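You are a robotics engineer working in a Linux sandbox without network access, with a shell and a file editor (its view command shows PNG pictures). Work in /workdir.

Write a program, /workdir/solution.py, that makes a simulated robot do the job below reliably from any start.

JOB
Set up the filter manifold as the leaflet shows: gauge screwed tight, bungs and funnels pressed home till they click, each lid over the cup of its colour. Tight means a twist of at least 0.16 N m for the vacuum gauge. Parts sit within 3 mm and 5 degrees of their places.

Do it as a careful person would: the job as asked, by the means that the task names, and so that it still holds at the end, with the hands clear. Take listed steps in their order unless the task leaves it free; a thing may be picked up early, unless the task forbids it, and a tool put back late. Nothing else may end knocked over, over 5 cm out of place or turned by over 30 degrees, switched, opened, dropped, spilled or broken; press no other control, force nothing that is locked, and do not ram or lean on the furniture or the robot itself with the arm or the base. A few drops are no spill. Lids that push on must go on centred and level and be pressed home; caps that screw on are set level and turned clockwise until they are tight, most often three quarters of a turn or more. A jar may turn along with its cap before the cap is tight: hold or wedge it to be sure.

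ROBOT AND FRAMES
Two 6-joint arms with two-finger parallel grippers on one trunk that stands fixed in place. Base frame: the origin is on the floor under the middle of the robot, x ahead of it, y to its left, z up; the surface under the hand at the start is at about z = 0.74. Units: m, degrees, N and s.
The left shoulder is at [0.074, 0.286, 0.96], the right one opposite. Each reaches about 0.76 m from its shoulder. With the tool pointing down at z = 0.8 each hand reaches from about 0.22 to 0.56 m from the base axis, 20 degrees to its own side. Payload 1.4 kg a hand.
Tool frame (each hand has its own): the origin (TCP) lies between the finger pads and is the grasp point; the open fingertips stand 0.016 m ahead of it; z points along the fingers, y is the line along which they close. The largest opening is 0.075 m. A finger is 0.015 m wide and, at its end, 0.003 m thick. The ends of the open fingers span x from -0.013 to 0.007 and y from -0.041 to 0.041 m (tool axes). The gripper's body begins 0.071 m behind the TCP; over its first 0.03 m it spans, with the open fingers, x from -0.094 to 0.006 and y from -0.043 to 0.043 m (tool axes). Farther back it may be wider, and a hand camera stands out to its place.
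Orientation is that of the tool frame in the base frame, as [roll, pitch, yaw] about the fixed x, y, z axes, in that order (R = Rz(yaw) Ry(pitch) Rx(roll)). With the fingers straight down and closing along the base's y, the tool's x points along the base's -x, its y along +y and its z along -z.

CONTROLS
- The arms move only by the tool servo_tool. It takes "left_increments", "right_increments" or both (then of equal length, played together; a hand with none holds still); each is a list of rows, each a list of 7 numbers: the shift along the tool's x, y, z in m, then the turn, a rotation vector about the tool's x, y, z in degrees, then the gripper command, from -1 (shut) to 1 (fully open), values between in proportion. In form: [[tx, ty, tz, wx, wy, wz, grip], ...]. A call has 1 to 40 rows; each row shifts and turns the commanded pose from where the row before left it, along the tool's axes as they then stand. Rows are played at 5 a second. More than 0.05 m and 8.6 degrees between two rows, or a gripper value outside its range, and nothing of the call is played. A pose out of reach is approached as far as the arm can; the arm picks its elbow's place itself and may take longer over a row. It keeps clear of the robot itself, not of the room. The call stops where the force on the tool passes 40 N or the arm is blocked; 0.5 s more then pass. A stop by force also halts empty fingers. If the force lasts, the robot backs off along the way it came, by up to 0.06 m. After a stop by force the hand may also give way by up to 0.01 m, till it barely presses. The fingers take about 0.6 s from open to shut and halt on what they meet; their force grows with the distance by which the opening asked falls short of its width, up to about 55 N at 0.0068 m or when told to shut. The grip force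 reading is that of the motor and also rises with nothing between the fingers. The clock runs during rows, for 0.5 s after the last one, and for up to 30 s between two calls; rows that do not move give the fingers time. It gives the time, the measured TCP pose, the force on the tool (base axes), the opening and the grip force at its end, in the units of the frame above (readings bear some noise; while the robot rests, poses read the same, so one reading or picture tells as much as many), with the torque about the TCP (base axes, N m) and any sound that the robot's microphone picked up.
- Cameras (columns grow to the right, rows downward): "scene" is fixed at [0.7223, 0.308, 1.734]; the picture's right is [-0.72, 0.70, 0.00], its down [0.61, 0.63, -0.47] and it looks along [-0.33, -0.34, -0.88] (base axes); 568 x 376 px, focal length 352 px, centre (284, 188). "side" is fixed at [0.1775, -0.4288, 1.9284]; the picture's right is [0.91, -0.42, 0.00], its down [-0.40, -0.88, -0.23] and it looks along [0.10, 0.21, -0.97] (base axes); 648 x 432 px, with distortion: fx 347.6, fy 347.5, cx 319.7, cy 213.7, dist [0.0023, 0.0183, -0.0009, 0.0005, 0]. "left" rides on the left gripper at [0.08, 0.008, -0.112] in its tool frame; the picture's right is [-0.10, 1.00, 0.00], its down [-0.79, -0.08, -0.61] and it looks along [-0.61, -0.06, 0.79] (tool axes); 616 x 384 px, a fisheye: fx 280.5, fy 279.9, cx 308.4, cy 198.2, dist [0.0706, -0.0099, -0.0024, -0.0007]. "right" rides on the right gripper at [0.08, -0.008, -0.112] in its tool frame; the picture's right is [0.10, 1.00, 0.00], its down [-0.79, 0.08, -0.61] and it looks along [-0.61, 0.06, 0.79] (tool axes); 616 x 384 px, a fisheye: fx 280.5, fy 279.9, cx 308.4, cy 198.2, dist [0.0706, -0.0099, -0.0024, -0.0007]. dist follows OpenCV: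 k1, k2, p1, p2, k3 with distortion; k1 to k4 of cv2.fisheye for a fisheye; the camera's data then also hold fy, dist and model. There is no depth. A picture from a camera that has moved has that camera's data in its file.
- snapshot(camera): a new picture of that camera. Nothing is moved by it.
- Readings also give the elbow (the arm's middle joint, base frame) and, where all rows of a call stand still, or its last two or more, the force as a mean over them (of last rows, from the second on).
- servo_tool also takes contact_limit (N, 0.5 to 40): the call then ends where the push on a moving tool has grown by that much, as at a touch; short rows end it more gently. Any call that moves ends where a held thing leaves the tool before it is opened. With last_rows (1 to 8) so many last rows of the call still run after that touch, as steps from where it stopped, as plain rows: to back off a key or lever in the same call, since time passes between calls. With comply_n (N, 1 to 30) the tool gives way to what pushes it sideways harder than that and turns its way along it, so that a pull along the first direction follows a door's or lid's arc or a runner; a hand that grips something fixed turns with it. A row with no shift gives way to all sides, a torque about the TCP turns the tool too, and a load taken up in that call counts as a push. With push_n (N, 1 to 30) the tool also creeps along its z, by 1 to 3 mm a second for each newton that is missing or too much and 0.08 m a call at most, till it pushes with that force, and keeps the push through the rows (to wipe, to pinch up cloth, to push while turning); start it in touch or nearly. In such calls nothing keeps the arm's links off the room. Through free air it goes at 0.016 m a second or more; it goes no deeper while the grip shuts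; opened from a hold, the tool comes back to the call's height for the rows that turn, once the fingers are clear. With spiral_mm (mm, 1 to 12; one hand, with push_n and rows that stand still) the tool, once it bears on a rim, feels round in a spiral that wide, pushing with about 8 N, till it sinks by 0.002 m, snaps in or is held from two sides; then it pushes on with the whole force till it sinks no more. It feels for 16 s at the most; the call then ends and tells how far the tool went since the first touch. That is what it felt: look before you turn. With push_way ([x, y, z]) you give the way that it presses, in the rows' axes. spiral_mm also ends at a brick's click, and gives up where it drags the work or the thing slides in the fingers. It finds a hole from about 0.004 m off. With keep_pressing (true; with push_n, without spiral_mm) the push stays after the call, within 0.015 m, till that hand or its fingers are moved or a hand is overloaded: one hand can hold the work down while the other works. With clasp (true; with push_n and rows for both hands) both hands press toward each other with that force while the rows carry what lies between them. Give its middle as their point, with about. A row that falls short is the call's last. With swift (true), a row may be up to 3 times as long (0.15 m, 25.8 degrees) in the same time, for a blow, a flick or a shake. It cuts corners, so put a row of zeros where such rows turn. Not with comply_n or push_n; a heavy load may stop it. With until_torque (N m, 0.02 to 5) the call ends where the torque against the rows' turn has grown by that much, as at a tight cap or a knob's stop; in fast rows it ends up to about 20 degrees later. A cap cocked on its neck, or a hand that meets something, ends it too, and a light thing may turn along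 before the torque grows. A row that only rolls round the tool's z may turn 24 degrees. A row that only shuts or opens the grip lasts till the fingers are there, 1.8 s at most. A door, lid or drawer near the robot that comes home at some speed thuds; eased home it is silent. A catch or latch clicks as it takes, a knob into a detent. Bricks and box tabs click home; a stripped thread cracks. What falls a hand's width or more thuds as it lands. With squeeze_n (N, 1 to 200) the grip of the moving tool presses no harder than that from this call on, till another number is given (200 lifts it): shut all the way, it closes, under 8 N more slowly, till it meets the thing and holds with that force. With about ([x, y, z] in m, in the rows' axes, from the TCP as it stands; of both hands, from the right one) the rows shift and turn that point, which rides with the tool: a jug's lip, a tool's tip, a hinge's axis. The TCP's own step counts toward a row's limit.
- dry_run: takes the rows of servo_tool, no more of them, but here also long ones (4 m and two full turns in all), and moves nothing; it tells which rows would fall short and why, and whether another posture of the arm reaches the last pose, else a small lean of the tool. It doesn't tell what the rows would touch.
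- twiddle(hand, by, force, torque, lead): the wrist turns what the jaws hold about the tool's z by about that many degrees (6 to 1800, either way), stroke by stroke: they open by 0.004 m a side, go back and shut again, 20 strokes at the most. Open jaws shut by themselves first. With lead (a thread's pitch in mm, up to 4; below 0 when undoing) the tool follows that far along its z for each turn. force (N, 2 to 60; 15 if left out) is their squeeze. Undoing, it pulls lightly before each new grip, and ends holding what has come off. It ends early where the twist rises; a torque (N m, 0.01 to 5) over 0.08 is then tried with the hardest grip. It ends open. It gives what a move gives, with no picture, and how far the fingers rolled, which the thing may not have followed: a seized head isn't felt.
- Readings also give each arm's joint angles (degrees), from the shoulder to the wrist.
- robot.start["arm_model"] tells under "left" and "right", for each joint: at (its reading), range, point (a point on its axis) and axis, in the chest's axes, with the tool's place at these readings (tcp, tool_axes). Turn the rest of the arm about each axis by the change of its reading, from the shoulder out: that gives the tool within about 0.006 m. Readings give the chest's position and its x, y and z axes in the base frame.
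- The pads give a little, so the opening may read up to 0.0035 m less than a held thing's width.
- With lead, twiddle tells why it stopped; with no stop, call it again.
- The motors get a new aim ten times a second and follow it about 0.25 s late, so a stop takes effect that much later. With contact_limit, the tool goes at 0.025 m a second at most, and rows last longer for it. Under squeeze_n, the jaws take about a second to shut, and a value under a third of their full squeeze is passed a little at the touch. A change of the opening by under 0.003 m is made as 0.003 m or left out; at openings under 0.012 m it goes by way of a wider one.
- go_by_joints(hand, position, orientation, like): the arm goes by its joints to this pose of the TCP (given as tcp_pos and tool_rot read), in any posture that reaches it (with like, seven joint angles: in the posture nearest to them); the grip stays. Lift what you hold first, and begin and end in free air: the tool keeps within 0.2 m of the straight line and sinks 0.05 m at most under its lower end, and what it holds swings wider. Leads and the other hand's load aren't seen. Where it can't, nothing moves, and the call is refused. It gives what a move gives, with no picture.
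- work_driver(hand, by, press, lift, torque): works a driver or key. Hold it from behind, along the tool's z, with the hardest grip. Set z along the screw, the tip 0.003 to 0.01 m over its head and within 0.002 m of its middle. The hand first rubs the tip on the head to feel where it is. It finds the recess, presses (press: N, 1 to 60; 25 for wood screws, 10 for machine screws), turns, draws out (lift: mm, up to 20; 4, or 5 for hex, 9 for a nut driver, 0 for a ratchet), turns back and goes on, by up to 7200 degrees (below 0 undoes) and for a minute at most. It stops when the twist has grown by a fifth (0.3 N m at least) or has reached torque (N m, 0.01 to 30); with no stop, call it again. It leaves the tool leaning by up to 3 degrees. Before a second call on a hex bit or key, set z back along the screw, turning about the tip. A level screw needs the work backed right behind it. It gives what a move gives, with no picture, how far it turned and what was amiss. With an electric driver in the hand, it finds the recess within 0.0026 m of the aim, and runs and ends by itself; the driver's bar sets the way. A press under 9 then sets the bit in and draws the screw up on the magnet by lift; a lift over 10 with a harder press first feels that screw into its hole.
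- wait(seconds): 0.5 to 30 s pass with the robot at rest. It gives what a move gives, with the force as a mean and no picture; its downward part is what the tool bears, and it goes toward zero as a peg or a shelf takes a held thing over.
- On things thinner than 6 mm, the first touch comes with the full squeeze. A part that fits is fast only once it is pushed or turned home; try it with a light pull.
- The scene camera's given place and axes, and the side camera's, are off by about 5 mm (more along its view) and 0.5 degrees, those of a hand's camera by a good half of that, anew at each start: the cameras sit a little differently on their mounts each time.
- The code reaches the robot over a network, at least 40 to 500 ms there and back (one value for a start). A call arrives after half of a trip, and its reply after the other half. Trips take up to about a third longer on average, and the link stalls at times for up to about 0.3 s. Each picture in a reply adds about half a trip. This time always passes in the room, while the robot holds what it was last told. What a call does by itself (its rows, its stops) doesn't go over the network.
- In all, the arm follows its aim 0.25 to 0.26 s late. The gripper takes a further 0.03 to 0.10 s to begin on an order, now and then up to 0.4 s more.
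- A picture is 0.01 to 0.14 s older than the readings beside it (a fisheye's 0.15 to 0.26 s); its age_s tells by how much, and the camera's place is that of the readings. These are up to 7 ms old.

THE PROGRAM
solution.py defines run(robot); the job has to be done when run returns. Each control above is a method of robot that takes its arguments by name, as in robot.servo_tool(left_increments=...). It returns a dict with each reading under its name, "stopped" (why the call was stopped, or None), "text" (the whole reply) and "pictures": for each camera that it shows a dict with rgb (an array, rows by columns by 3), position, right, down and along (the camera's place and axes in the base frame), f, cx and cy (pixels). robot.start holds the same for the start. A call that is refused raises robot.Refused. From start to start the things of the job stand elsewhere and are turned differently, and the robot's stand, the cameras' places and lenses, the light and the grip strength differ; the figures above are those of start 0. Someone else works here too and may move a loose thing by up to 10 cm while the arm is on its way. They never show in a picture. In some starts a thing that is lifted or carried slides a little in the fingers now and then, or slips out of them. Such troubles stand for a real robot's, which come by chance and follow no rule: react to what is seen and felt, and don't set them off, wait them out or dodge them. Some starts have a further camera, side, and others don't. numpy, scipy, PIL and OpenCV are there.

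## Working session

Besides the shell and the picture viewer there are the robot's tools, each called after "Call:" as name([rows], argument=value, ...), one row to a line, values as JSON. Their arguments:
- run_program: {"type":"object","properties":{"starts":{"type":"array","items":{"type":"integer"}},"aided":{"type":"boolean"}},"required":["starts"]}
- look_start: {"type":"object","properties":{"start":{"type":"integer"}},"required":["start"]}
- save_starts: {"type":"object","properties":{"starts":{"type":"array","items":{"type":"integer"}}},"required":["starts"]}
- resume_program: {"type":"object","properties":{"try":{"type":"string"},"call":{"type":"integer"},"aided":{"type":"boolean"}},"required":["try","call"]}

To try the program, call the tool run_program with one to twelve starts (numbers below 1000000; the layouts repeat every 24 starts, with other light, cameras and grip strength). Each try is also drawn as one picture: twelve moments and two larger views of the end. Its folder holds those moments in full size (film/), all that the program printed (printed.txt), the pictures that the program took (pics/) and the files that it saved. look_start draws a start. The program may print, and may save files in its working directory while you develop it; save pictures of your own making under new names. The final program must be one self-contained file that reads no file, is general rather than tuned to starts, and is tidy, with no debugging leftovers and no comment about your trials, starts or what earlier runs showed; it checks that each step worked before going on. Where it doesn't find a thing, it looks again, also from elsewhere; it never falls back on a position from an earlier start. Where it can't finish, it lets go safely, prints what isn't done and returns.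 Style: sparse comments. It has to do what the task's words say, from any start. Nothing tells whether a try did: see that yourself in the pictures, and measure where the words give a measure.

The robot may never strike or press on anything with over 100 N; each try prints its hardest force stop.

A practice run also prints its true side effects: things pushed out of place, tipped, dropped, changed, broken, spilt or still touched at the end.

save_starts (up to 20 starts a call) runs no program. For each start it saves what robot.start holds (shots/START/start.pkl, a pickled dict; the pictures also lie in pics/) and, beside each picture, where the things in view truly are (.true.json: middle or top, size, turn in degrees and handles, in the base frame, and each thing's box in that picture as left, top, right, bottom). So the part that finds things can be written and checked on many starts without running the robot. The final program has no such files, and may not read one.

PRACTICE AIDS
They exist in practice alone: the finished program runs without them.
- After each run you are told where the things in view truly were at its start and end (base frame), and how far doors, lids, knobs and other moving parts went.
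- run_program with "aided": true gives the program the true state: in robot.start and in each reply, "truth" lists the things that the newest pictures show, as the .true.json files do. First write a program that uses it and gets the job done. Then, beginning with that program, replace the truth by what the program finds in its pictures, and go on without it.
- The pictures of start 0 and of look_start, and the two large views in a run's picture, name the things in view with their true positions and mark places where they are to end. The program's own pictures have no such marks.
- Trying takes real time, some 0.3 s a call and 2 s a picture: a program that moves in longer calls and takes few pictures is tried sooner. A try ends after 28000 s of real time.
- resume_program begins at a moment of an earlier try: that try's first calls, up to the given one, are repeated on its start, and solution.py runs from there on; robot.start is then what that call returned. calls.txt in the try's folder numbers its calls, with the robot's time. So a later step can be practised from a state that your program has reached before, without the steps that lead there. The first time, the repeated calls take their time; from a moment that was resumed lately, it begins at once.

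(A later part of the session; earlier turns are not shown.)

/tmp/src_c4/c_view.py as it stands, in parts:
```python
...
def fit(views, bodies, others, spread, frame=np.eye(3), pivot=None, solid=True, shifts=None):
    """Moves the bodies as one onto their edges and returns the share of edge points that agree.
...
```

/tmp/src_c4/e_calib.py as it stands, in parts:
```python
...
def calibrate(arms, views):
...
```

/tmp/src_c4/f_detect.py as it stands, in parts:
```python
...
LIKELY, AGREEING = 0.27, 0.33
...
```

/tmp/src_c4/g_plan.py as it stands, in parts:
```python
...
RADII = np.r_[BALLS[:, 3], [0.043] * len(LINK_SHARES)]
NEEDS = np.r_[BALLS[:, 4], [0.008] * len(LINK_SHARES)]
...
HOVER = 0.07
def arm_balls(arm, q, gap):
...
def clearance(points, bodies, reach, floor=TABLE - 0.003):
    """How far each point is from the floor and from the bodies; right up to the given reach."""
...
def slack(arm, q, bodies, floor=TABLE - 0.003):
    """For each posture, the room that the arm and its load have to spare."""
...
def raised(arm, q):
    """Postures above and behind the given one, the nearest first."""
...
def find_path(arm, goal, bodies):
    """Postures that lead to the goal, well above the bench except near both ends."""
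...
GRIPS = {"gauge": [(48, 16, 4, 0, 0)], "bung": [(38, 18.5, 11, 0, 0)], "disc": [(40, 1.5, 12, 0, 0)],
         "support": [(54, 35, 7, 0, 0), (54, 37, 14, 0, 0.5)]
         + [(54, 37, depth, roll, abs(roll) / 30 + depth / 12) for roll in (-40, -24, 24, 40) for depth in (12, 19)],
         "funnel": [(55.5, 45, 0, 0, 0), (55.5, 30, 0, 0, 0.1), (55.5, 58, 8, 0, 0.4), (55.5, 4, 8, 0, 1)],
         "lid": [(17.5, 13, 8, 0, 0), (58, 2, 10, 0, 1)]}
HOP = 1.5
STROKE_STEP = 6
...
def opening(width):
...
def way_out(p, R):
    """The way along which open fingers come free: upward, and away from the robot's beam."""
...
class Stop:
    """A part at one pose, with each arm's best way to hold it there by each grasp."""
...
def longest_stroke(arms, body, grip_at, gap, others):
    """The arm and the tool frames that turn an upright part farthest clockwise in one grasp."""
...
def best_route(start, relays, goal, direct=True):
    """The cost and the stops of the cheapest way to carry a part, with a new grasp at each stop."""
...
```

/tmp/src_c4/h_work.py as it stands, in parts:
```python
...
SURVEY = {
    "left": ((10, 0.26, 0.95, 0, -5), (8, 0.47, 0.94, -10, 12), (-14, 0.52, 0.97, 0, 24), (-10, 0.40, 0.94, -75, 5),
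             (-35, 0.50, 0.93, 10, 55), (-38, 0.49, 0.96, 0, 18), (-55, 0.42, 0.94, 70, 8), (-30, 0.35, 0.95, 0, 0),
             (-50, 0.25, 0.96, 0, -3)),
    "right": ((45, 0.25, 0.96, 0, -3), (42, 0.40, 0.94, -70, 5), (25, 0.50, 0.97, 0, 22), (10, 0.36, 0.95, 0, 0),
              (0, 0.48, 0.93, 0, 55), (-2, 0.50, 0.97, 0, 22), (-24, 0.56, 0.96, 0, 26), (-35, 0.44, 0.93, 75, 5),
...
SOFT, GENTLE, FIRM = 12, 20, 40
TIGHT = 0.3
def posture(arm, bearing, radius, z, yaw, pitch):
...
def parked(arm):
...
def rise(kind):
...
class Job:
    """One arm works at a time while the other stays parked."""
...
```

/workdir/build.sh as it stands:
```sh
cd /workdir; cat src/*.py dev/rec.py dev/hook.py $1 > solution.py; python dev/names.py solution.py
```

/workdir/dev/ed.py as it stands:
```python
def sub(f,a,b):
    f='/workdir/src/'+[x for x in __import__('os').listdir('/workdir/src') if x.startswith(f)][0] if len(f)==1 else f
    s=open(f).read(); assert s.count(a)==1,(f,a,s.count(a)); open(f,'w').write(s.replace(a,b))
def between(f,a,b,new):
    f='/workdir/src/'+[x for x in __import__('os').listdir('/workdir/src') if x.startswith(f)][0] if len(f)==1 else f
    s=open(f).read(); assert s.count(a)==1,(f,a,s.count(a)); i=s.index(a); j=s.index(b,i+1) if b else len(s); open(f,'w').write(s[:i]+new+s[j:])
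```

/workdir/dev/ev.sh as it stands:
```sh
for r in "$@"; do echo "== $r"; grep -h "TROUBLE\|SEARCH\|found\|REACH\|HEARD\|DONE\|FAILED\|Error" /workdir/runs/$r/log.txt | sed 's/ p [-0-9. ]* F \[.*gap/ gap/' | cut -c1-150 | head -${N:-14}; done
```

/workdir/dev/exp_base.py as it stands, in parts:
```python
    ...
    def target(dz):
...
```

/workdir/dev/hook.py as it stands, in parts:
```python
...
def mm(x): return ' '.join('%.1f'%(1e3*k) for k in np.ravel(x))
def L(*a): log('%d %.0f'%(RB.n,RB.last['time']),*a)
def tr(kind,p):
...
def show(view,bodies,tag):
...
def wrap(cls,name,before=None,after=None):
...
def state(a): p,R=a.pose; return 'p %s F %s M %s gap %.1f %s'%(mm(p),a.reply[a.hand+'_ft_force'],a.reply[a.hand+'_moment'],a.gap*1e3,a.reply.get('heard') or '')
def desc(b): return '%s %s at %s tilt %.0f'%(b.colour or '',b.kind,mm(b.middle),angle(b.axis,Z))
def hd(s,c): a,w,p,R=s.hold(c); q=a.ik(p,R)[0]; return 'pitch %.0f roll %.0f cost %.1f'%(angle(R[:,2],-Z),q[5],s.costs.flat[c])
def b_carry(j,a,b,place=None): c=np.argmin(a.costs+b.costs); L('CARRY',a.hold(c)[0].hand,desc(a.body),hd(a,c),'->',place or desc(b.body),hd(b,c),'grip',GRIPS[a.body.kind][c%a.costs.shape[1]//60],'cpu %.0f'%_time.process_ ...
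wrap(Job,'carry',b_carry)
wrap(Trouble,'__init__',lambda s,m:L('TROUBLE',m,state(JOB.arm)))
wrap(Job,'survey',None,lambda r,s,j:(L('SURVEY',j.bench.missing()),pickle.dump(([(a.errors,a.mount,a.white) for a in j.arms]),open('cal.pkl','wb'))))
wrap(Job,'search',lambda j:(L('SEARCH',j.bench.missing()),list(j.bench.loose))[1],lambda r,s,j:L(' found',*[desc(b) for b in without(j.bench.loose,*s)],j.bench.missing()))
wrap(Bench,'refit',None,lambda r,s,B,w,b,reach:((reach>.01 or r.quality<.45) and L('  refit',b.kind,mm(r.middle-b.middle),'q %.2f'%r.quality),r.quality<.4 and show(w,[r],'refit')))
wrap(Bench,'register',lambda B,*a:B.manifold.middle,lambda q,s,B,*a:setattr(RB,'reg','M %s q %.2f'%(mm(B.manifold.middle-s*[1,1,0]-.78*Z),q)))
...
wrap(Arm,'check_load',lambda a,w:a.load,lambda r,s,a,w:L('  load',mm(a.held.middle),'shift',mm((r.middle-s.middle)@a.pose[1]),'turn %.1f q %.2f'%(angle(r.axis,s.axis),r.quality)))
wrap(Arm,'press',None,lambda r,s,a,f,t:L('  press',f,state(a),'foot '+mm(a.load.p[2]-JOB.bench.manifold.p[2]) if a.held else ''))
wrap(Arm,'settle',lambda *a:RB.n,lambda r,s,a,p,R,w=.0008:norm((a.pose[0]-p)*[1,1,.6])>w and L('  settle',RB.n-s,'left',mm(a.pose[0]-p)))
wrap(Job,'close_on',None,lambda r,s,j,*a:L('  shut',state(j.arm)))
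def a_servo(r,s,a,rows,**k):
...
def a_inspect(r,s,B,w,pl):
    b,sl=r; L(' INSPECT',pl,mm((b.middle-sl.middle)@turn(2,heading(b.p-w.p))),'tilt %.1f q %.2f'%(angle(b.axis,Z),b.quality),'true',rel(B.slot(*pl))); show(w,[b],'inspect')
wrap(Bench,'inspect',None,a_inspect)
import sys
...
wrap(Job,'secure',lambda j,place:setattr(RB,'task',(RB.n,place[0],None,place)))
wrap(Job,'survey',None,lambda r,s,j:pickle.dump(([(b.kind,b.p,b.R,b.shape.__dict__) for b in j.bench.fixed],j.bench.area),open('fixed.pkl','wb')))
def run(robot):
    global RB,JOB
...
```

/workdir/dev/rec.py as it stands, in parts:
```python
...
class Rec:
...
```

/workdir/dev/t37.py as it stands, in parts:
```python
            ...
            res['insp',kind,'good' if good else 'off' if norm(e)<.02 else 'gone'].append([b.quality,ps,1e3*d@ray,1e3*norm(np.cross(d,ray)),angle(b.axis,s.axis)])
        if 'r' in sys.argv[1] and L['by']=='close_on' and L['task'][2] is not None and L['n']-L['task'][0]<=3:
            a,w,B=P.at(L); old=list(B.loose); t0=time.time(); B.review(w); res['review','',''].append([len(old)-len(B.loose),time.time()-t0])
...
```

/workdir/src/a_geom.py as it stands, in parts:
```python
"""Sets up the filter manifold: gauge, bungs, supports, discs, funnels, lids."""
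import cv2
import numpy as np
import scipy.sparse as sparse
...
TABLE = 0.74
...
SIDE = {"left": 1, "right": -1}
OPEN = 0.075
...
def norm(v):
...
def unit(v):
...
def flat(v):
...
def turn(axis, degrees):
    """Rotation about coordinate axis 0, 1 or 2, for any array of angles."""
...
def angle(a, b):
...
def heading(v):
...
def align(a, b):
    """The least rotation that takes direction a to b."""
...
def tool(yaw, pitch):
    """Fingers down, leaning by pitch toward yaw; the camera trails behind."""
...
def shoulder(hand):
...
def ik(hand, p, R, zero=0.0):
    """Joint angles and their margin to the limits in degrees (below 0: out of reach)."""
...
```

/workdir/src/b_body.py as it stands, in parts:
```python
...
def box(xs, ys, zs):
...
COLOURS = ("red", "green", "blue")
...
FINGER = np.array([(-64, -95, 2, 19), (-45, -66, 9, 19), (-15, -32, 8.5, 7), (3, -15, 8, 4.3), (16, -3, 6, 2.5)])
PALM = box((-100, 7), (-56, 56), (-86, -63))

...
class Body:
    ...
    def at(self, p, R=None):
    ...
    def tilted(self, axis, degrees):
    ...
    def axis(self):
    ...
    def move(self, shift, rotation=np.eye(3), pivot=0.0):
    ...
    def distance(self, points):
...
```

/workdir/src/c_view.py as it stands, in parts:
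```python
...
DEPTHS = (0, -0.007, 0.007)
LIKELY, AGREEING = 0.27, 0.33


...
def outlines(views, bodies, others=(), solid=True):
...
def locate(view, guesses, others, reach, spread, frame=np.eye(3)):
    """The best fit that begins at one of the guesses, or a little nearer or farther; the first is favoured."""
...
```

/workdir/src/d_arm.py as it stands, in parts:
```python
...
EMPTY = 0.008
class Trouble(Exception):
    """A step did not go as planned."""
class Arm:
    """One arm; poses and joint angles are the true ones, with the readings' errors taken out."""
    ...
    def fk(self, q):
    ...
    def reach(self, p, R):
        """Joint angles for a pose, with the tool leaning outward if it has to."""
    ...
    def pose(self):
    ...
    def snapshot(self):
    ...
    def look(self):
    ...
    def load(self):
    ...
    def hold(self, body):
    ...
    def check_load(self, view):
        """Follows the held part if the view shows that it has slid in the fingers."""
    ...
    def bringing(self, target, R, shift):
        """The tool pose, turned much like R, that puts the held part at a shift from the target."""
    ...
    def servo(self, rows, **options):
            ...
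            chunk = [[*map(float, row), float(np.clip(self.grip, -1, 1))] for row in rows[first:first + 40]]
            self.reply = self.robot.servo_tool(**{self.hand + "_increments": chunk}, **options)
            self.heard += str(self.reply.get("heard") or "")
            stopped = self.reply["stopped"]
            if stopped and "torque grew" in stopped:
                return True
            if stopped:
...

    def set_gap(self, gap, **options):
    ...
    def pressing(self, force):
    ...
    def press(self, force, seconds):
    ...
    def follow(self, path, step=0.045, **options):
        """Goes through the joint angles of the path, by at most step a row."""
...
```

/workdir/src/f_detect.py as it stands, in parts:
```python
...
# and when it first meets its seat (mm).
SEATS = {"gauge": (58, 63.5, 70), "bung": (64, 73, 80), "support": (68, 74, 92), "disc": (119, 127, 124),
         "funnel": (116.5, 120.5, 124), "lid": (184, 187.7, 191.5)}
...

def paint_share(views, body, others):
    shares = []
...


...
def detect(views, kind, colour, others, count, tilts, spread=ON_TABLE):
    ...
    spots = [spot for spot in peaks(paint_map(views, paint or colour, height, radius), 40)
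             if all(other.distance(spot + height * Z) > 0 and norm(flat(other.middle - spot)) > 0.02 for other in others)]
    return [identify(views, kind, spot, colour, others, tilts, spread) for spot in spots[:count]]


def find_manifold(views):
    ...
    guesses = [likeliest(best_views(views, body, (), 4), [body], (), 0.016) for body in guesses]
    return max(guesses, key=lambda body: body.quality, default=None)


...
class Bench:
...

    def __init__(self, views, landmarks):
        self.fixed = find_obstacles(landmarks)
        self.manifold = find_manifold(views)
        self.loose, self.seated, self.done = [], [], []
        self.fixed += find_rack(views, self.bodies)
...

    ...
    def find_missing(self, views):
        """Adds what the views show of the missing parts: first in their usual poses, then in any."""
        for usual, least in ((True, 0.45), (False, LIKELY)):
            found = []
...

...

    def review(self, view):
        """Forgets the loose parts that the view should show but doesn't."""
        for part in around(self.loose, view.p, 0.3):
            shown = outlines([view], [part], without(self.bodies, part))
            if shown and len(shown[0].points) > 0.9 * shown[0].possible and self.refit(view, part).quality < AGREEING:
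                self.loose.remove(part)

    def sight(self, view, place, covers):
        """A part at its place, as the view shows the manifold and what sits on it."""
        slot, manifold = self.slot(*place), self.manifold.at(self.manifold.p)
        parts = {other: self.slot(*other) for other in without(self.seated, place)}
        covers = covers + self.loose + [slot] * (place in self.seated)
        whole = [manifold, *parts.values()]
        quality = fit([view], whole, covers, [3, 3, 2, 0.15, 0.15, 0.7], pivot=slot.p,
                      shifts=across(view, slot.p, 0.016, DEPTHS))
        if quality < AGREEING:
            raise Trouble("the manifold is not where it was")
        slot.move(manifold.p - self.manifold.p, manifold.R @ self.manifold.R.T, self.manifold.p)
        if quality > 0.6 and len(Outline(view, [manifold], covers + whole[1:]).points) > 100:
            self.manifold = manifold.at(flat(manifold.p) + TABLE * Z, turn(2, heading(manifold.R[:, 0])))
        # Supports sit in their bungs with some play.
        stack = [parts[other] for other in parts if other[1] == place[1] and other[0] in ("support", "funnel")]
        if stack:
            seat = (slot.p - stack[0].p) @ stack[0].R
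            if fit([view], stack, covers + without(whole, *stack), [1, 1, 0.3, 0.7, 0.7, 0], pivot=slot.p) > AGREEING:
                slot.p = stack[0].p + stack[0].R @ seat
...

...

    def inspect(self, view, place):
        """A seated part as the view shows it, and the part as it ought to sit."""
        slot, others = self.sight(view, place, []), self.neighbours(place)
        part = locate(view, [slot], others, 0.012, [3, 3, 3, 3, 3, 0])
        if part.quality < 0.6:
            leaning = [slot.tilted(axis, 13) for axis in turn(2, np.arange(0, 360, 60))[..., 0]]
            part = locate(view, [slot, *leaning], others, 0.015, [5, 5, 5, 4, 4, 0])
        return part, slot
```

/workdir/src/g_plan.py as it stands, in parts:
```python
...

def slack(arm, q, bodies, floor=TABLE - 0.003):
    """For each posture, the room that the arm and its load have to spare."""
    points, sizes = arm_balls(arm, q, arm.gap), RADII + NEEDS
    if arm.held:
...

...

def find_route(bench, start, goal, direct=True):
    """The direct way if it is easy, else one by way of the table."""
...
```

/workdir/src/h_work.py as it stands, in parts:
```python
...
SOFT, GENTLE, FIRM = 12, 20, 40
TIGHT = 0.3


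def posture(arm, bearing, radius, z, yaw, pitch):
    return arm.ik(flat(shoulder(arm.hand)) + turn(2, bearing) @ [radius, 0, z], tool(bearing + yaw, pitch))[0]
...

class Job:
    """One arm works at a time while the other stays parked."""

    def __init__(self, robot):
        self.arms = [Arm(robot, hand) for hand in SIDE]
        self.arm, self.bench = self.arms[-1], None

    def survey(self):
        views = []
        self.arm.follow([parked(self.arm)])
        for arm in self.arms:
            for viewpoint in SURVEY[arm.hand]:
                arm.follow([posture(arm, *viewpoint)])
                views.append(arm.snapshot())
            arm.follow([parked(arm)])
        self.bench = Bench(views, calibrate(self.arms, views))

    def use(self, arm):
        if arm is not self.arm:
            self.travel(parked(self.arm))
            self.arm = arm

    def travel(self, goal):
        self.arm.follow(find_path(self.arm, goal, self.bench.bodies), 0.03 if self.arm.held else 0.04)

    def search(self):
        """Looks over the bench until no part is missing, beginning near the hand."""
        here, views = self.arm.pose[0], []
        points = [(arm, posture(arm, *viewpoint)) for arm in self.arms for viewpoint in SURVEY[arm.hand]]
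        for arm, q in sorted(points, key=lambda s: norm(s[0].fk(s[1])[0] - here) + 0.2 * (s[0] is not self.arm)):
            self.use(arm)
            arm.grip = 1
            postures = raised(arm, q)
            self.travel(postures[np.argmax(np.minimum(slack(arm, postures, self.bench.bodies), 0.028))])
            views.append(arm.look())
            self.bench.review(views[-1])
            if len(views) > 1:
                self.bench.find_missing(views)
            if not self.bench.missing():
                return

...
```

```bash
cd /workdir; python - <<'E'
import sys; sys.path.insert(0,'dev')
from ed import *
sub('c','LIKELY, AGREEING = 0.27, 0.33\n','LIKELY, AGREEING, CERTAIN = 0.27, 0.33, 0.45\n')
sub('f','((True, 0.45), (False, LIKELY))','((True, CERTAIN), (False, LIKELY))')
sub('f','"support": (68, 74, 92)','"support": (68, 83, 92)')
sub('f','''             if all(other.distance(spot + height * Z) > 0 and norm(flat(other.middle - spot)) > 0.02 for other in others)]''','''             if all(body.distance(spot + height * Z) > 0 and norm(flat(body.middle - spot)) > 0.02 for body in others)]''')
sub('f','''    return max(guesses, key=lambda body: body.quality, default=None)''','''    return max((body for body in guesses if body.quality > 0.7 * LIKELY), key=lambda body: body.quality, default=None)''')
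sub('f','''    def __init__(self, views, landmarks):
        self.fixed = find_obstacles(landmarks)
        self.manifold = find_manifold(views)
''','''    def __init__(self, views, landmarks, manifold):
        self.fixed = find_obstacles(landmarks)
        self.manifold, self.astray = manifold, False
''')
sub('f','''        if quality < AGREEING:
            raise Trouble("the manifold is not where it was")''','''        self.astray = quality < AGREEING
        if self.astray:
            raise Trouble("the manifold is not where it was")''')
between('f','    def inspect(self',None,'''    def inspect(self, view, place):
        """What the view shows at a place: the part or None, how it ought to sit, and whether it does."""
        slot, others = self.sight(view, place, []), self.neighbours(place)
        part = locate(view, [slot], others, 0.012, [3, 3, 3, 3, 3, 0])
        if part.quality < 0.6:
            leaning = [slot.tilted(axis, 13) for axis in turn(2, np.arange(0, 360, 60))[..., 0]]
            part = locate(view, [slot, *leaning], others, 0.015, [5, 5, 5, 4, 4, 0])
        if part.quality < CERTAIN:
            return None, slot, False
        off = part.middle - slot.middle
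        aside = norm(np.cross(off, unit(slot.middle - view.p)))
        return part, slot, aside < 0.0035 and norm(off) < 0.011 and angle(part.axis, slot.axis) < 8

    def reopen(self, place, part):
        """Counts a place as empty again, and a part that sits askew there as loose."""
        self.seated.remove(place)
        self.loose += [part] if part else []
        raise Trouble(f"a {place[0]} " + ("sits askew" if part else "is not at its place"))
''')
sub('g','''def find_route(bench''','''def find_drag(arms, part, others):
    """The arm, the tool pose and the shift by which a fingertip draws a flat part within grasp."""
    arm = min(arms, key=lambda arm: norm(part.p - shoulder(arm.hand)))
    bearing = heading(part.p - shoulder(arm.hand))
    yaw, pitch, roll = np.reshape(np.meshgrid(np.arange(-18, 19, 6), np.arange(30, 70, 3), [-84, -60, 60, 84]), (3, -1))
    R = tool(bearing + yaw, pitch) @ turn(2, roll)
    p = part.top - R @ FINGERTIP
    reaching = np.minimum(*(arm.ik(p + lift * Z, R)[1] for lift in (-0.006, 0.03))) > 2
    p, R = p[reaching], R[reaching]
    for length in (0.04, 0.07, 0.1) if len(p) else ():
        for veer in (0, 20, -20, 40, -40, 60, -60):
            steps = np.linspace(0, -length * turn(2, bearing + veer)[:, 0], 5)
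            if clearance(part.middle + steps, others, 0.03, 0)[1:].min() < 0.028:
                continue
            room = np.min([np.where(margin > 1, slack(arm, q, others, gap=0), -1)
                           for q, margin in (arm.ik(p + step, R) for step in steps)], 0)
            if room.max() > 0 and Stop(arms, part.at(part.p + 0.7 * steps[-1]), others).costs.min() < 2 * HOP:
                best = np.argmax(np.minimum(room, 0.005) - 0.001 * R[:, 2, 2])
                return arm, p[best], R[best], steps[-1]
    raise Trouble(f"a {part.kind} is out of reach")


def find_route(bench''')
sub('g','''def slack(arm, q, bodies, floor=TABLE - 0.003):''','''def slack(arm, q, bodies, floor=TABLE - 0.003, gap=None):''')
sub('g','''arm_balls(arm, q, arm.gap), RADII + NEEDS''','''arm_balls(arm, q, arm.gap if gap is None else gap), RADII + NEEDS''')
sub('b','PALM = box(','FINGERTIP = np.array([0.0015, 0, 0.016])\nPALM = box(')
sub('h','TIGHT = 0.3\n','TIGHT = 0.3\nPATIENCE = 12\n')
between('h','class Job:',None,'''class Job:
    """One arm works at a time while the other stays parked."""

    def __init__(self, robot):
        self.arms = [Arm(robot, hand) for hand in SIDE]
        self.arm, self.bench = self.arms[-1], None
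        self.setbacks, self.dice = 0, np.random.default_rng(0)

    def survey(self):
        views = []
        self.arm.follow([parked(self.arm)])
        for swerve in (0, 8):
            for arm in self.arms:
                for bearing, *rest in SURVEY[arm.hand]:
                    arm.follow([posture(arm, bearing + swerve, *rest)])
                    views.append(arm.snapshot())
                arm.follow([parked(arm)])
            landmarks = calibrate(self.arms, views)
            manifold = find_manifold(views)
            if manifold:
                return Bench(views, landmarks, manifold)
        raise Trouble("the manifold was not found")

    def use(self, arm):
        if arm is not self.arm:
            self.travel(parked(self.arm))
            self.arm = arm

    def travel(self, goal):
        self.arm.follow(find_path(self.arm, goal, self.bench.bodies), 0.03 if self.arm.held else 0.04)

    def choose(self, costs):
        """The easiest grasp, by preference for the arm in use; after setbacks others get their turn."""
        if np.isinf(costs.min()):
            raise Trouble("no room for the hand")
        change = [[0.2 * (arm is not self.arm)] for arm in self.arms]
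        return np.argmin(costs + change + 0.4 * max(self.setbacks - 1, 0) * self.dice.exponential(size=costs.shape))

    def search(self):
        """Looks over the bench until nothing is missing, beginning near the hand."""
        bench, here, views = self.bench, self.arm.pose[0], []
        points = [(arm, posture(arm, bearing + 3 * (self.setbacks % 3 - 1), *rest))
                  for arm in self.arms for bearing, *rest in SURVEY[arm.hand]]
        for arm, q in sorted(points, key=lambda s: norm(s[0].fk(s[1])[0] - here) + 0.2 * (s[0] is not self.arm)):
            self.use(arm)
            arm.grip = 1
            postures = raised(arm, q)
            self.travel(postures[np.argmax(np.minimum(slack(arm, postures, bench.bodies), 0.028))])
            views.append(arm.look())
            bench.review(views[-1])
            if len(views) > 1:
                bench.find_again(views)
            if not bench.astray and not bench.missing():
                return

    def approach(self, arm, gap, p, R, body, find):
        """Brings the hand to a planned pose, which follows the body as each new view finds it."""
        self.use(arm)
        arm.grip = 2 * gap / OPEN - 1
        way = way_out(p, R)
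        self.travel(arm.reach(p + HOVER * way, R))
        for lift, within in ((0.025, 0.003), (0, 0.001)):
            seen = find(arm.look())
            if norm(seen.middle - body.middle) > 0.015:
                raise Trouble(f"a {body.kind} has moved")
            swing = align(flat(body.axis), flat(seen.axis)) if abs(body.axis[2]) < 0.9 else np.eye(3)
            arm.settle(seen.middle + swing @ (p - body.middle) + lift * way, swing @ R, within)

    def grasp(self, arm, width, p, R, body, find, squeeze):
        self.approach(arm, opening(width), p, R, body, find)
        seen = find(arm.look())
        arm.set_gap(0, squeeze_n=squeeze)
        if abs(arm.gap - width) > 0.005:
            arm.set_gap(0)
        if not -0.008 < arm.gap - width < 0.005:
            arm.set_gap(opening(width))
            raise Trouble(f"the fingers missed a {body.kind}")
        return seen

    def let_go(self):
        arm = self.arm
        if arm.held and arm.gap > EMPTY:
            arm.lower(2.5, 0.3)
        self.withdraw()

    def withdraw(self):
        arm = self.arm
        arm.held = None
        arm.set_gap(opening(arm.gap))
        p, R = arm.pose
        arm.line(p + np.clip((1.04 - p[2]), 0, HOVER) * way_out(p, R), step=0.015)

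    def loose_finder(self, part):
        def find(view):
            seen = self.bench.refit(view, part)
            if seen.quality < AGREEING:
                self.bench.loose.remove(part)
                raise Trouble(f"a {part.kind} is not where it was")
            part.p, part.R = seen.p, seen.R
            if norm(self.arm.pose[0] - part.middle) > 0.05 and self.bench.review(view):
                raise Trouble("something nearby has moved")
            return seen

        return find

    def seated_finder(self, place):
        def find(view):
            part, slot, _ = self.bench.inspect(view, place)
            if not part or norm(flat(part.p - slot.p)) > 0.014:
                self.bench.reopen(place, part)
            return slot if part.kind in ("gauge", "disc") else part

        return find

    def pick(self, part, arm, width, p, R):
        squeeze = SOFT if part.kind == "bung" else GENTLE
        seen = self.grasp(arm, width, p, R, part.at(part.p), self.loose_finder(part), squeeze)
        p, R = arm.pose
        seen.move(R[:, 1] * ((p - seen.middle) @ R[:, 1]))
        fit([arm.look()], [seen], (), [2, 2, 0, 1, 1, 3], pivot=p)
        self.bench.loose.remove(part)
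        arm.hold(seen)
        arm.heard = ""
        arm.line(p + HOVER * way_out(p, R), step=0.015)

    def drag(self, part):
        arm, p, R, shift = find_drag(self.arms, part, without(self.bench.bodies, part))
        self.approach(arm, 0, p + 0.005 * Z, R, part.at(part.p), self.loose_finder(part))
        arm.lower(3, 0.02)
        arm.line(arm.pose[0] + shift, step=0.004, **arm.pressing(4))
        part.move(shift)
        self.withdraw()

    def set_down(self, target, R):
        arm = self.arm
        way = way_out(*arm.bringing(target, R, 0))
        self.travel(arm.reach(*arm.bringing(target, R, HOVER * way)))
        arm.check_load(arm.look())
        arm.settle(*arm.bringing(target, R, 0.008 * way), 0.002)
        arm.lower(2.5, 0.014)
        self.bench.loose.append(target.at(arm.load.p))
        self.withdraw()

    def insert(self, place, R):
        arm, kind = self.arm, place[0]
        home, entered, _ = np.divide(SEATS[kind], 1000)
        self.travel(arm.reach(*arm.bringing(self.bench.slot(*place), R, (rise(kind) + 0.035) * Z)))
        view = arm.look()
        slot = self.bench.sight(view, place, [arm.check_load(view)])
        # A single view is least sure of the distance, so a part that rides on the rim is tried nearer and farther.
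        frame = turn(2, heading(slot.p - view.p))
        for offset in ((0, 0), (2.5, 0), (-2.5, 0), (0, 2), (0, -2), (5, 0), (-5, 0)):
            arm.line(*arm.bringing(slot, R, (rise(kind) + 0.012) * Z), 0.01)
            view = arm.look()
            slot = self.bench.sight(view, place, [arm.load if kind == "disc" else arm.check_load(view)])
            arm.settle(*arm.bringing(slot, R, frame @ [*offset, 4] / 1000 + rise(kind) * Z))
            bearing = arm.lower(7 if kind == "bung" else 3.5, rise(kind) + 0.011)
            if "snap" in arm.heard or bearing and arm.load.p[2] - slot.p[2] < entered - home:
                self.bench.seated.append(place)
                return
            if not bearing:
                break
        raise Trouble(f"a {kind} would not go in")

    def click(self):
        self.arm.set_gap(0, squeeze_n=FIRM)
        for force in (10, 18, 25, 30):
            if "snap" not in self.arm.heard:
                self.arm.press(force, 1.2)

    def carry(self, start, stop, place=None):
        choice = self.choose(start.costs + stop.costs)
        arm, _, _, R = stop.hold(choice)
        self.pick(start.body, *start.hold(choice))
        try:
            if not place:
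                return self.set_down(stop.body, R)
            self.insert(place, R)
        except Trouble:
            if arm.held:
                arm.set_gap(0)
            if arm.held and arm.gap > EMPTY:
                arm.line(arm.pose[0] + 0.04 * Z)
                self.set_down(start.body, start.hold(choice)[3])
            raise
        if angle(R[:, 2], -Z) < STEEP_ENOUGH.get(place[0], -1):
            self.click()
        if "snap" in arm.heard and place[0] in STEEP_ENOUGH:
            self.bench.done.append(place)
        self.withdraw()

    def hold_at(self, place):
        stop = Stop(self.arms, self.bench.slot(*place), self.bench.neighbours(place), 0.003)
        return *stop.hold(self.choose(stop.costs)), stop.body

    def press_home(self, place):
        self.grasp(*self.hold_at(place), self.seated_finder(place), GENTLE)
        self.arm.heard = ""
        self.click()
        self.withdraw()
        return "snap" in self.arm.heard

    def screw(self, place):
        gauge = self.bench.slot(*place)
        width, grip_at = GRIPS["gauge"][0][0] / 1000, 0.031 * Z
        arm, frames = longest_stroke(self.arms, gauge, grip_at, opening(width), self.bench.neighbours(place))
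        p = grip_at + self.grasp(arm, width, gauge.p + grip_at, frames[0], gauge, self.seated_finder(place), FIRM).p
        stroke, stops = arm.ik(p + 0 * frames[:, 0], frames)[0], 0
        for _ in range(int(2600 / (STROKE_STEP * len(frames))) + 2):
            stops = stops + 1 if arm.follow(stroke[1:], until_torque=TIGHT, **arm.pressing(3)) else 0
            if stops == 2:
                break
            arm.set_gap(opening(width))
            arm.follow(stroke[norm(stroke - arm.joints).argmin()::-1])
            arm.settle(p, frames[0], 0.0012)
            arm.set_gap(0)
        self.withdraw()
        return stops == 2

    def centre(self, place):
        """Nips a disc across the line that it was last held along, which brings it off its support's rim."""
        disc, held_along = self.bench.slot(*place), self.arm.pose[1][:, 1]
        arm, frames = longest_stroke(self.arms, disc, 0.0245 * Z, 0.066, self.bench.neighbours(place))
        R = frames[np.argmin(np.maximum(abs(frames[:, :, 1] @ held_along), 0.1))]
        self.approach(arm, 0.066, disc.p + 0.0245 * Z, R, disc, self.seated_finder(place))
        for gap in (0.05, 0.0395):
            arm.set_gap(gap)
        self.withdraw()
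        return True

    def secure(self, place):
        """Finishes a part that has been set at its place, and checks how it sits."""
        finish = {"gauge": self.screw, "bung": self.press_home, "disc": self.centre, "funnel": self.press_home}
        fast = place[0] not in finish or finish[place[0]](place)
        if norm(self.arm.pose[0] - self.bench.slot(*place).middle) > 0.12:
            arm, _, p, R, _ = self.hold_at(place)
            self.use(arm)
            self.travel(arm.reach(p + HOVER * Z, R))
        part, _, straight = self.bench.inspect(self.arm.look(), place)
        if not straight and not (fast and place[0] in ("gauge", "bung", "funnel")):
            self.bench.reopen(place, part)
        if not fast:
            raise Trouble(f"a {place[0]} did not come home")
        self.bench.done.append(place)

    def start_of(self, part):
        return Stop(self.arms, part, without(self.bench.bodies, part))

    def goal_of(self, place):
        return Stop(self.arms, self.bench.slot(*place), self.bench.clear_of(place), rise(place[0]) + 0.005)

    def shift_aside(self, part):
        goal = self.goal_of(self.bench.open_places(part.kind)[0])
        cost, route = find_route(self.bench, self.start_of(part), goal, direct=False)
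        if np.isfinite(cost):
            self.carry(*route[:2])
        return np.isfinite(cost)

    def make_room(self):
        """Moves a part out of a spot that the growing stacks would shut off; tells whether there was one."""
        bench, order = self.bench, list(SEATS)
        for part in around(bench.loose, bench.manifold.middle, 0.3):
            step = order.index(part.kind)
            later = [body for body in without(bench.loose, part) if order.index(body.kind) >= step]
            stacks = [bench.slot(*place) for place in PLACES if order.index(place[0]) <= step]
            then = Stop(self.arms, part, bench.fixed + [bench.manifold] + stacks + later).costs.min()
            if then > HOP and self.start_of(part).costs.min() + HOP < then and self.shift_aside(part):
                return True
        return False

    def bring(self, kind):
        """Takes the most awkward part of this kind to its place, or a step nearer."""
        goals = {place: self.goal_of(place) for place in self.bench.open_places(kind)}
        starts = [self.start_of(part) for part in self.bench.loose if part.kind == kind]
        if not starts:
            raise Trouble(f"a {kind} was not found")
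        for start in sorted(starts, key=lambda stop: (stop.body.p[2] < TABLE + 0.05, -stop.costs.min())):
            place = min((place for place in goals if goals[place].body.colour == start.body.colour),
                        key=lambda place: best_route(start, [], goals[place])[0] - 2 * min(goals[place].costs.min(), 9))
            cost, route = find_route(self.bench, start, goals[place])
            if np.isfinite(cost):
                return self.carry(*route[:2], place if len(route) == 2 else None)
        part = starts[self.setbacks % len(starts)].body
        if not any(map(self.shift_aside, around(without(self.bench.loose, part), part.middle, 0.08))):
            if kind != "disc":
                raise Trouble(f"a {kind} is out of reach")
            self.drag(part)

    def step(self, kind, first):
        """Does the next thing for the parts of this kind; tells whether room may still have to be made."""
        bench = self.bench
        if bench.astray or any(name == kind or self.setbacks == 1 for name, _ in bench.missing()):
            self.search()
        waiting = without(bench.seated, *bench.done)
        if waiting:
            self.secure(waiting[0])
        elif first and self.make_room():
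            return True
        else:
            self.bring(kind)
        return False

    def undone(self):
        return [place for place in PLACES if not self.bench or place not in self.bench.done]

    def work(self):
        self.bench = self.survey()
        for kind, index in PLACES:
            left, first, self.setbacks = len(self.undone()), index == 0, 0
            for _ in range(2 * PATIENCE):
                try:
                    first = self.step(kind, first)
                except Trouble:
                    self.setbacks += 1
                    if self.setbacks == PATIENCE:
                        raise
                    with contextlib.suppress(Trouble):
                        self.let_go()
                if len(self.undone()) < left:
                    break
            else:
                raise Trouble(f"no headway with a {kind}")


def run(robot):
    job = Job(robot)
    try:
        job.work()
    except Trouble as trouble:
        names = [kind if kind == "gauge" else f"{kind} over the {COLOURS[index]} cup" for kind, index in job.undone()]
        print(f"Gave up: {trouble}. Not done: {', '.join(names)}.")
        with contextlib.suppress(Trouble):
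            job.let_go()
    if job.bench:
        with contextlib.suppress(Trouble):
            job.travel(parked(job.arm))
''')
sub('h','TIGHT = 0.3\n','TIGHT = 0.3\n# The greatest lean of the tool at which a part is pressed home without a new grasp.\nSTEEP_ENOUGH = {"bung": 33, "funnel": 25}\n')
sub('a','import cv2\n','import contextlib\n\nimport cv2\n')
sub('d','''            self.reply = self.robot.servo_tool(**{self.hand + "_increments": chunk}, **options)
''','''            try:
                self.reply = self.robot.servo_tool(**{self.hand + "_increments": chunk}, **options)
            except self.robot.Refused as refusal:
                raise Trouble(str(refusal)) from refusal
''')
between('f','    def review(self','    def sight','''    def review(self, view):
        """Forgets the loose parts that the view should show but doesn't, and returns them."""
        gone = []
        for part in around(self.loose, view.p, 0.3):
            shown = outlines([view], [part], without(self.bodies, part))
            if shown and len(shown[0].points) > 0.9 * shown[0].possible and self.refit(view, part).quality < AGREEING:
                gone.append(part)
        self.loose = without(self.loose, *gone)
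        return gone

    def find_again(self, views):
        """Looks for what has gone missing, on the table and at the places that are due next."""
        manifold = self.astray and find_manifold(views)
        if manifold:
            self.manifold, self.astray = manifold, False
        self.find_missing(views)
        due = self.open_places(next(kind for kind, index in PLACES if (kind, index) not in self.done))
        for place in [] if self.astray else due:
            slot, others = self.slot(*place), self.neighbours(place)
            if (slot.kind, slot.colour) in self.missing() and norm(views[-1].p - slot.middle) < 0.35:
                part = locate(views[-1], leaning(slot), others, 0.02, [5, 5, 5, 4, 4, 0])
                if part.quality > CERTAIN and rate(views[-1:], part, others) > LIKELY:
                    self.seated.append(place)

''')
sub('f','''            leaning = [slot.tilted(axis, 13) for axis in turn(2, np.arange(0, 360, 60))[..., 0]]
            part = locate(view, [slot, *leaning], others,''','''            part = locate(view, leaning(slot), others,''')
sub('f','''def paint_share(''','''def leaning(body):
    return [body] + [body.tilted(axis, 13) for axis in turn(2, np.arange(0, 360, 60))[..., 0]]


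def paint_share(''')
sub('f','''    def inspect(self''','''    def clear_of(self, place):
        """All bodies except a part that sits askew at this place."""
        return without(self.bodies, *around(self.loose, self.slot(*place).middle, 0))

    def inspect(self''')
# hooks
sub('dev/hook.py',"def b_carry(j,a,b,place=None): c=np.argmin(a.costs+b.costs); L(","def a_choose(c,s,j,costs):\n    if getattr(j,'pend',None): a,b,place=j.pend; j.pend=None; b_carry(j,a,b,place,c)\nwrap(Job,'choose',None,a_choose)\ndef b_carry(j,a,b,place,c): L(")
sub('dev/hook.py',"wrap(Job,'carry',b_carry)","wrap(Job,'carry',lambda j,a,b,place=None:setattr(j,'pend',(a,b,place)))\nwrap(Job,'drag',lambda j,b:(L('DRAG',desc(b)),setattr(RB,'task',(RB.n,b.kind,b.middle,None))),lambda r,s,j,b:L(' dragged',desc(b)))\nwrap(Job,'withdraw',lambda j:j.arm.held is None and L('  withdraw',state(j.arm)))")
sub('dev/hook.py',"L('SURVEY',j.bench.missing())","L('SURVEY',r.missing(),'q %.2f'%r.manifold.quality,[b.kind for b in r.fixed])")
sub('dev/hook.py',"for b in j.bench.fixed],j.bench.area)","for b in r.fixed],r.area)")
between('dev/hook.py',"wrap(Bench,'refit'","wrap(Arm,'press'",'''wrap(Bench,'refit',None,lambda r,s,B,w,b:((sys._getframe(2).f_code.co_name=='find' or r.quality<.4) and L('  refit',b.kind,mm(r.middle-b.middle),'q %.2f'%r.quality),r.quality<.4 and show(w,[r],'refit')))
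def rel2(b,sl,pl):
    t,m,M=tr(b.kind,b.middle),tr('manifold',b.p),JOB.bench.manifold
    if m: RB.tm=m
    m=RB.__dict__.get('tm')
    if not(t and m): return ''
    e=M.R@(turn(2,m['yaw']).T@np.subtract(t['centre'],m['centre'])-(JOB.bench.slot(*pl).middle-M.middle)@M.R)-(b.middle-sl.middle); p,R=JOB.arm.pose
    return 'ERR '+mm(e@turn(2,heading(b.p-p-R@JOB.arm.mount[0])))+' tilt %s'%t['tilt']
def a_sight(r,s,B,w,pl,cov):
    RB.slot=r
    if cov: L('  sight',mm(r.p-s),'q %.2f'%r.quality,rel2(cov[0],r,pl)); show(w,[b.at(b.p+r.p-B.slot(*pl).p) for b in B.assembly]+cov,'sight')
wrap(Bench,'sight',lambda B,w,pl,c:B.slot(*pl).p,a_sight)
wrap(Arm,'check_load',lambda a,w:a.load,lambda r,s,a,w:norm(r.p-s.p)>1e-6 and L('  SLID',mm((r.middle-s.middle)@a.pose[1]),'turn %.1f'%angle(r.axis,s.axis)))
''')
sub('dev/hook.py',"'foot '+mm(a.load.p[2]-JOB.bench.manifold.p[2]) if a.held else ''","'above '+mm(a.load.p[2]-RB.slot.p[2]) if a.held and 'slot' in RB.__dict__ else ''")
sub('dev/hook.py',"wrap(Job,'close_on'","wrap(Job,'grasp'")
between('dev/hook.py',"    b,sl=r; L(' INSPECT'","wrap(Bench,'inspect'","""    b,sl,ok=r; b=b or sl.at(sl.p); L(' INSPECT' if sys._getframe(2).f_code.co_name=='secure' else '  inspect',pl,ok,mm((b.middle-sl.middle)@turn(2,heading(b.p-w.p))),'tilt %.1f q %.2f'%(angle(b.axis,Z),b.quality),'true',rel2(sl,sl,pl)); show(w,[b],'inspect')
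""")
E
sed -i "s/'close_on'/'approach'/" dev/t37.py; sed -i 's/TROUBLE\\|/TROUBLE\\|SLID\\|DRAG\\|/' dev/ev.sh; sed -i 's/^def run(robot):$/RUN=run\ndef run(robot):/' dev/hook.py; python - <<'E'
import sys; sys.path.insert(0,'/workdir/dev')
from ed import *
between('/workdir/dev/hook.py',"    global RB,JOB\n",None,'''    global RB
    RB=Rec(robot); wrap(Job,'__init__',lambda j,r:globals().update(JOB=j))
    try: RUN(RB); L('DONE cpu %.0f'%_time.process_time(),JOB.undone())
    except Exception: L('FAILED',traceback.format_exc()); print('failed')
''')
E
sh build.sh
```

```text
undefined: []
attrs? ['suppress']
unused: []
long: []
```

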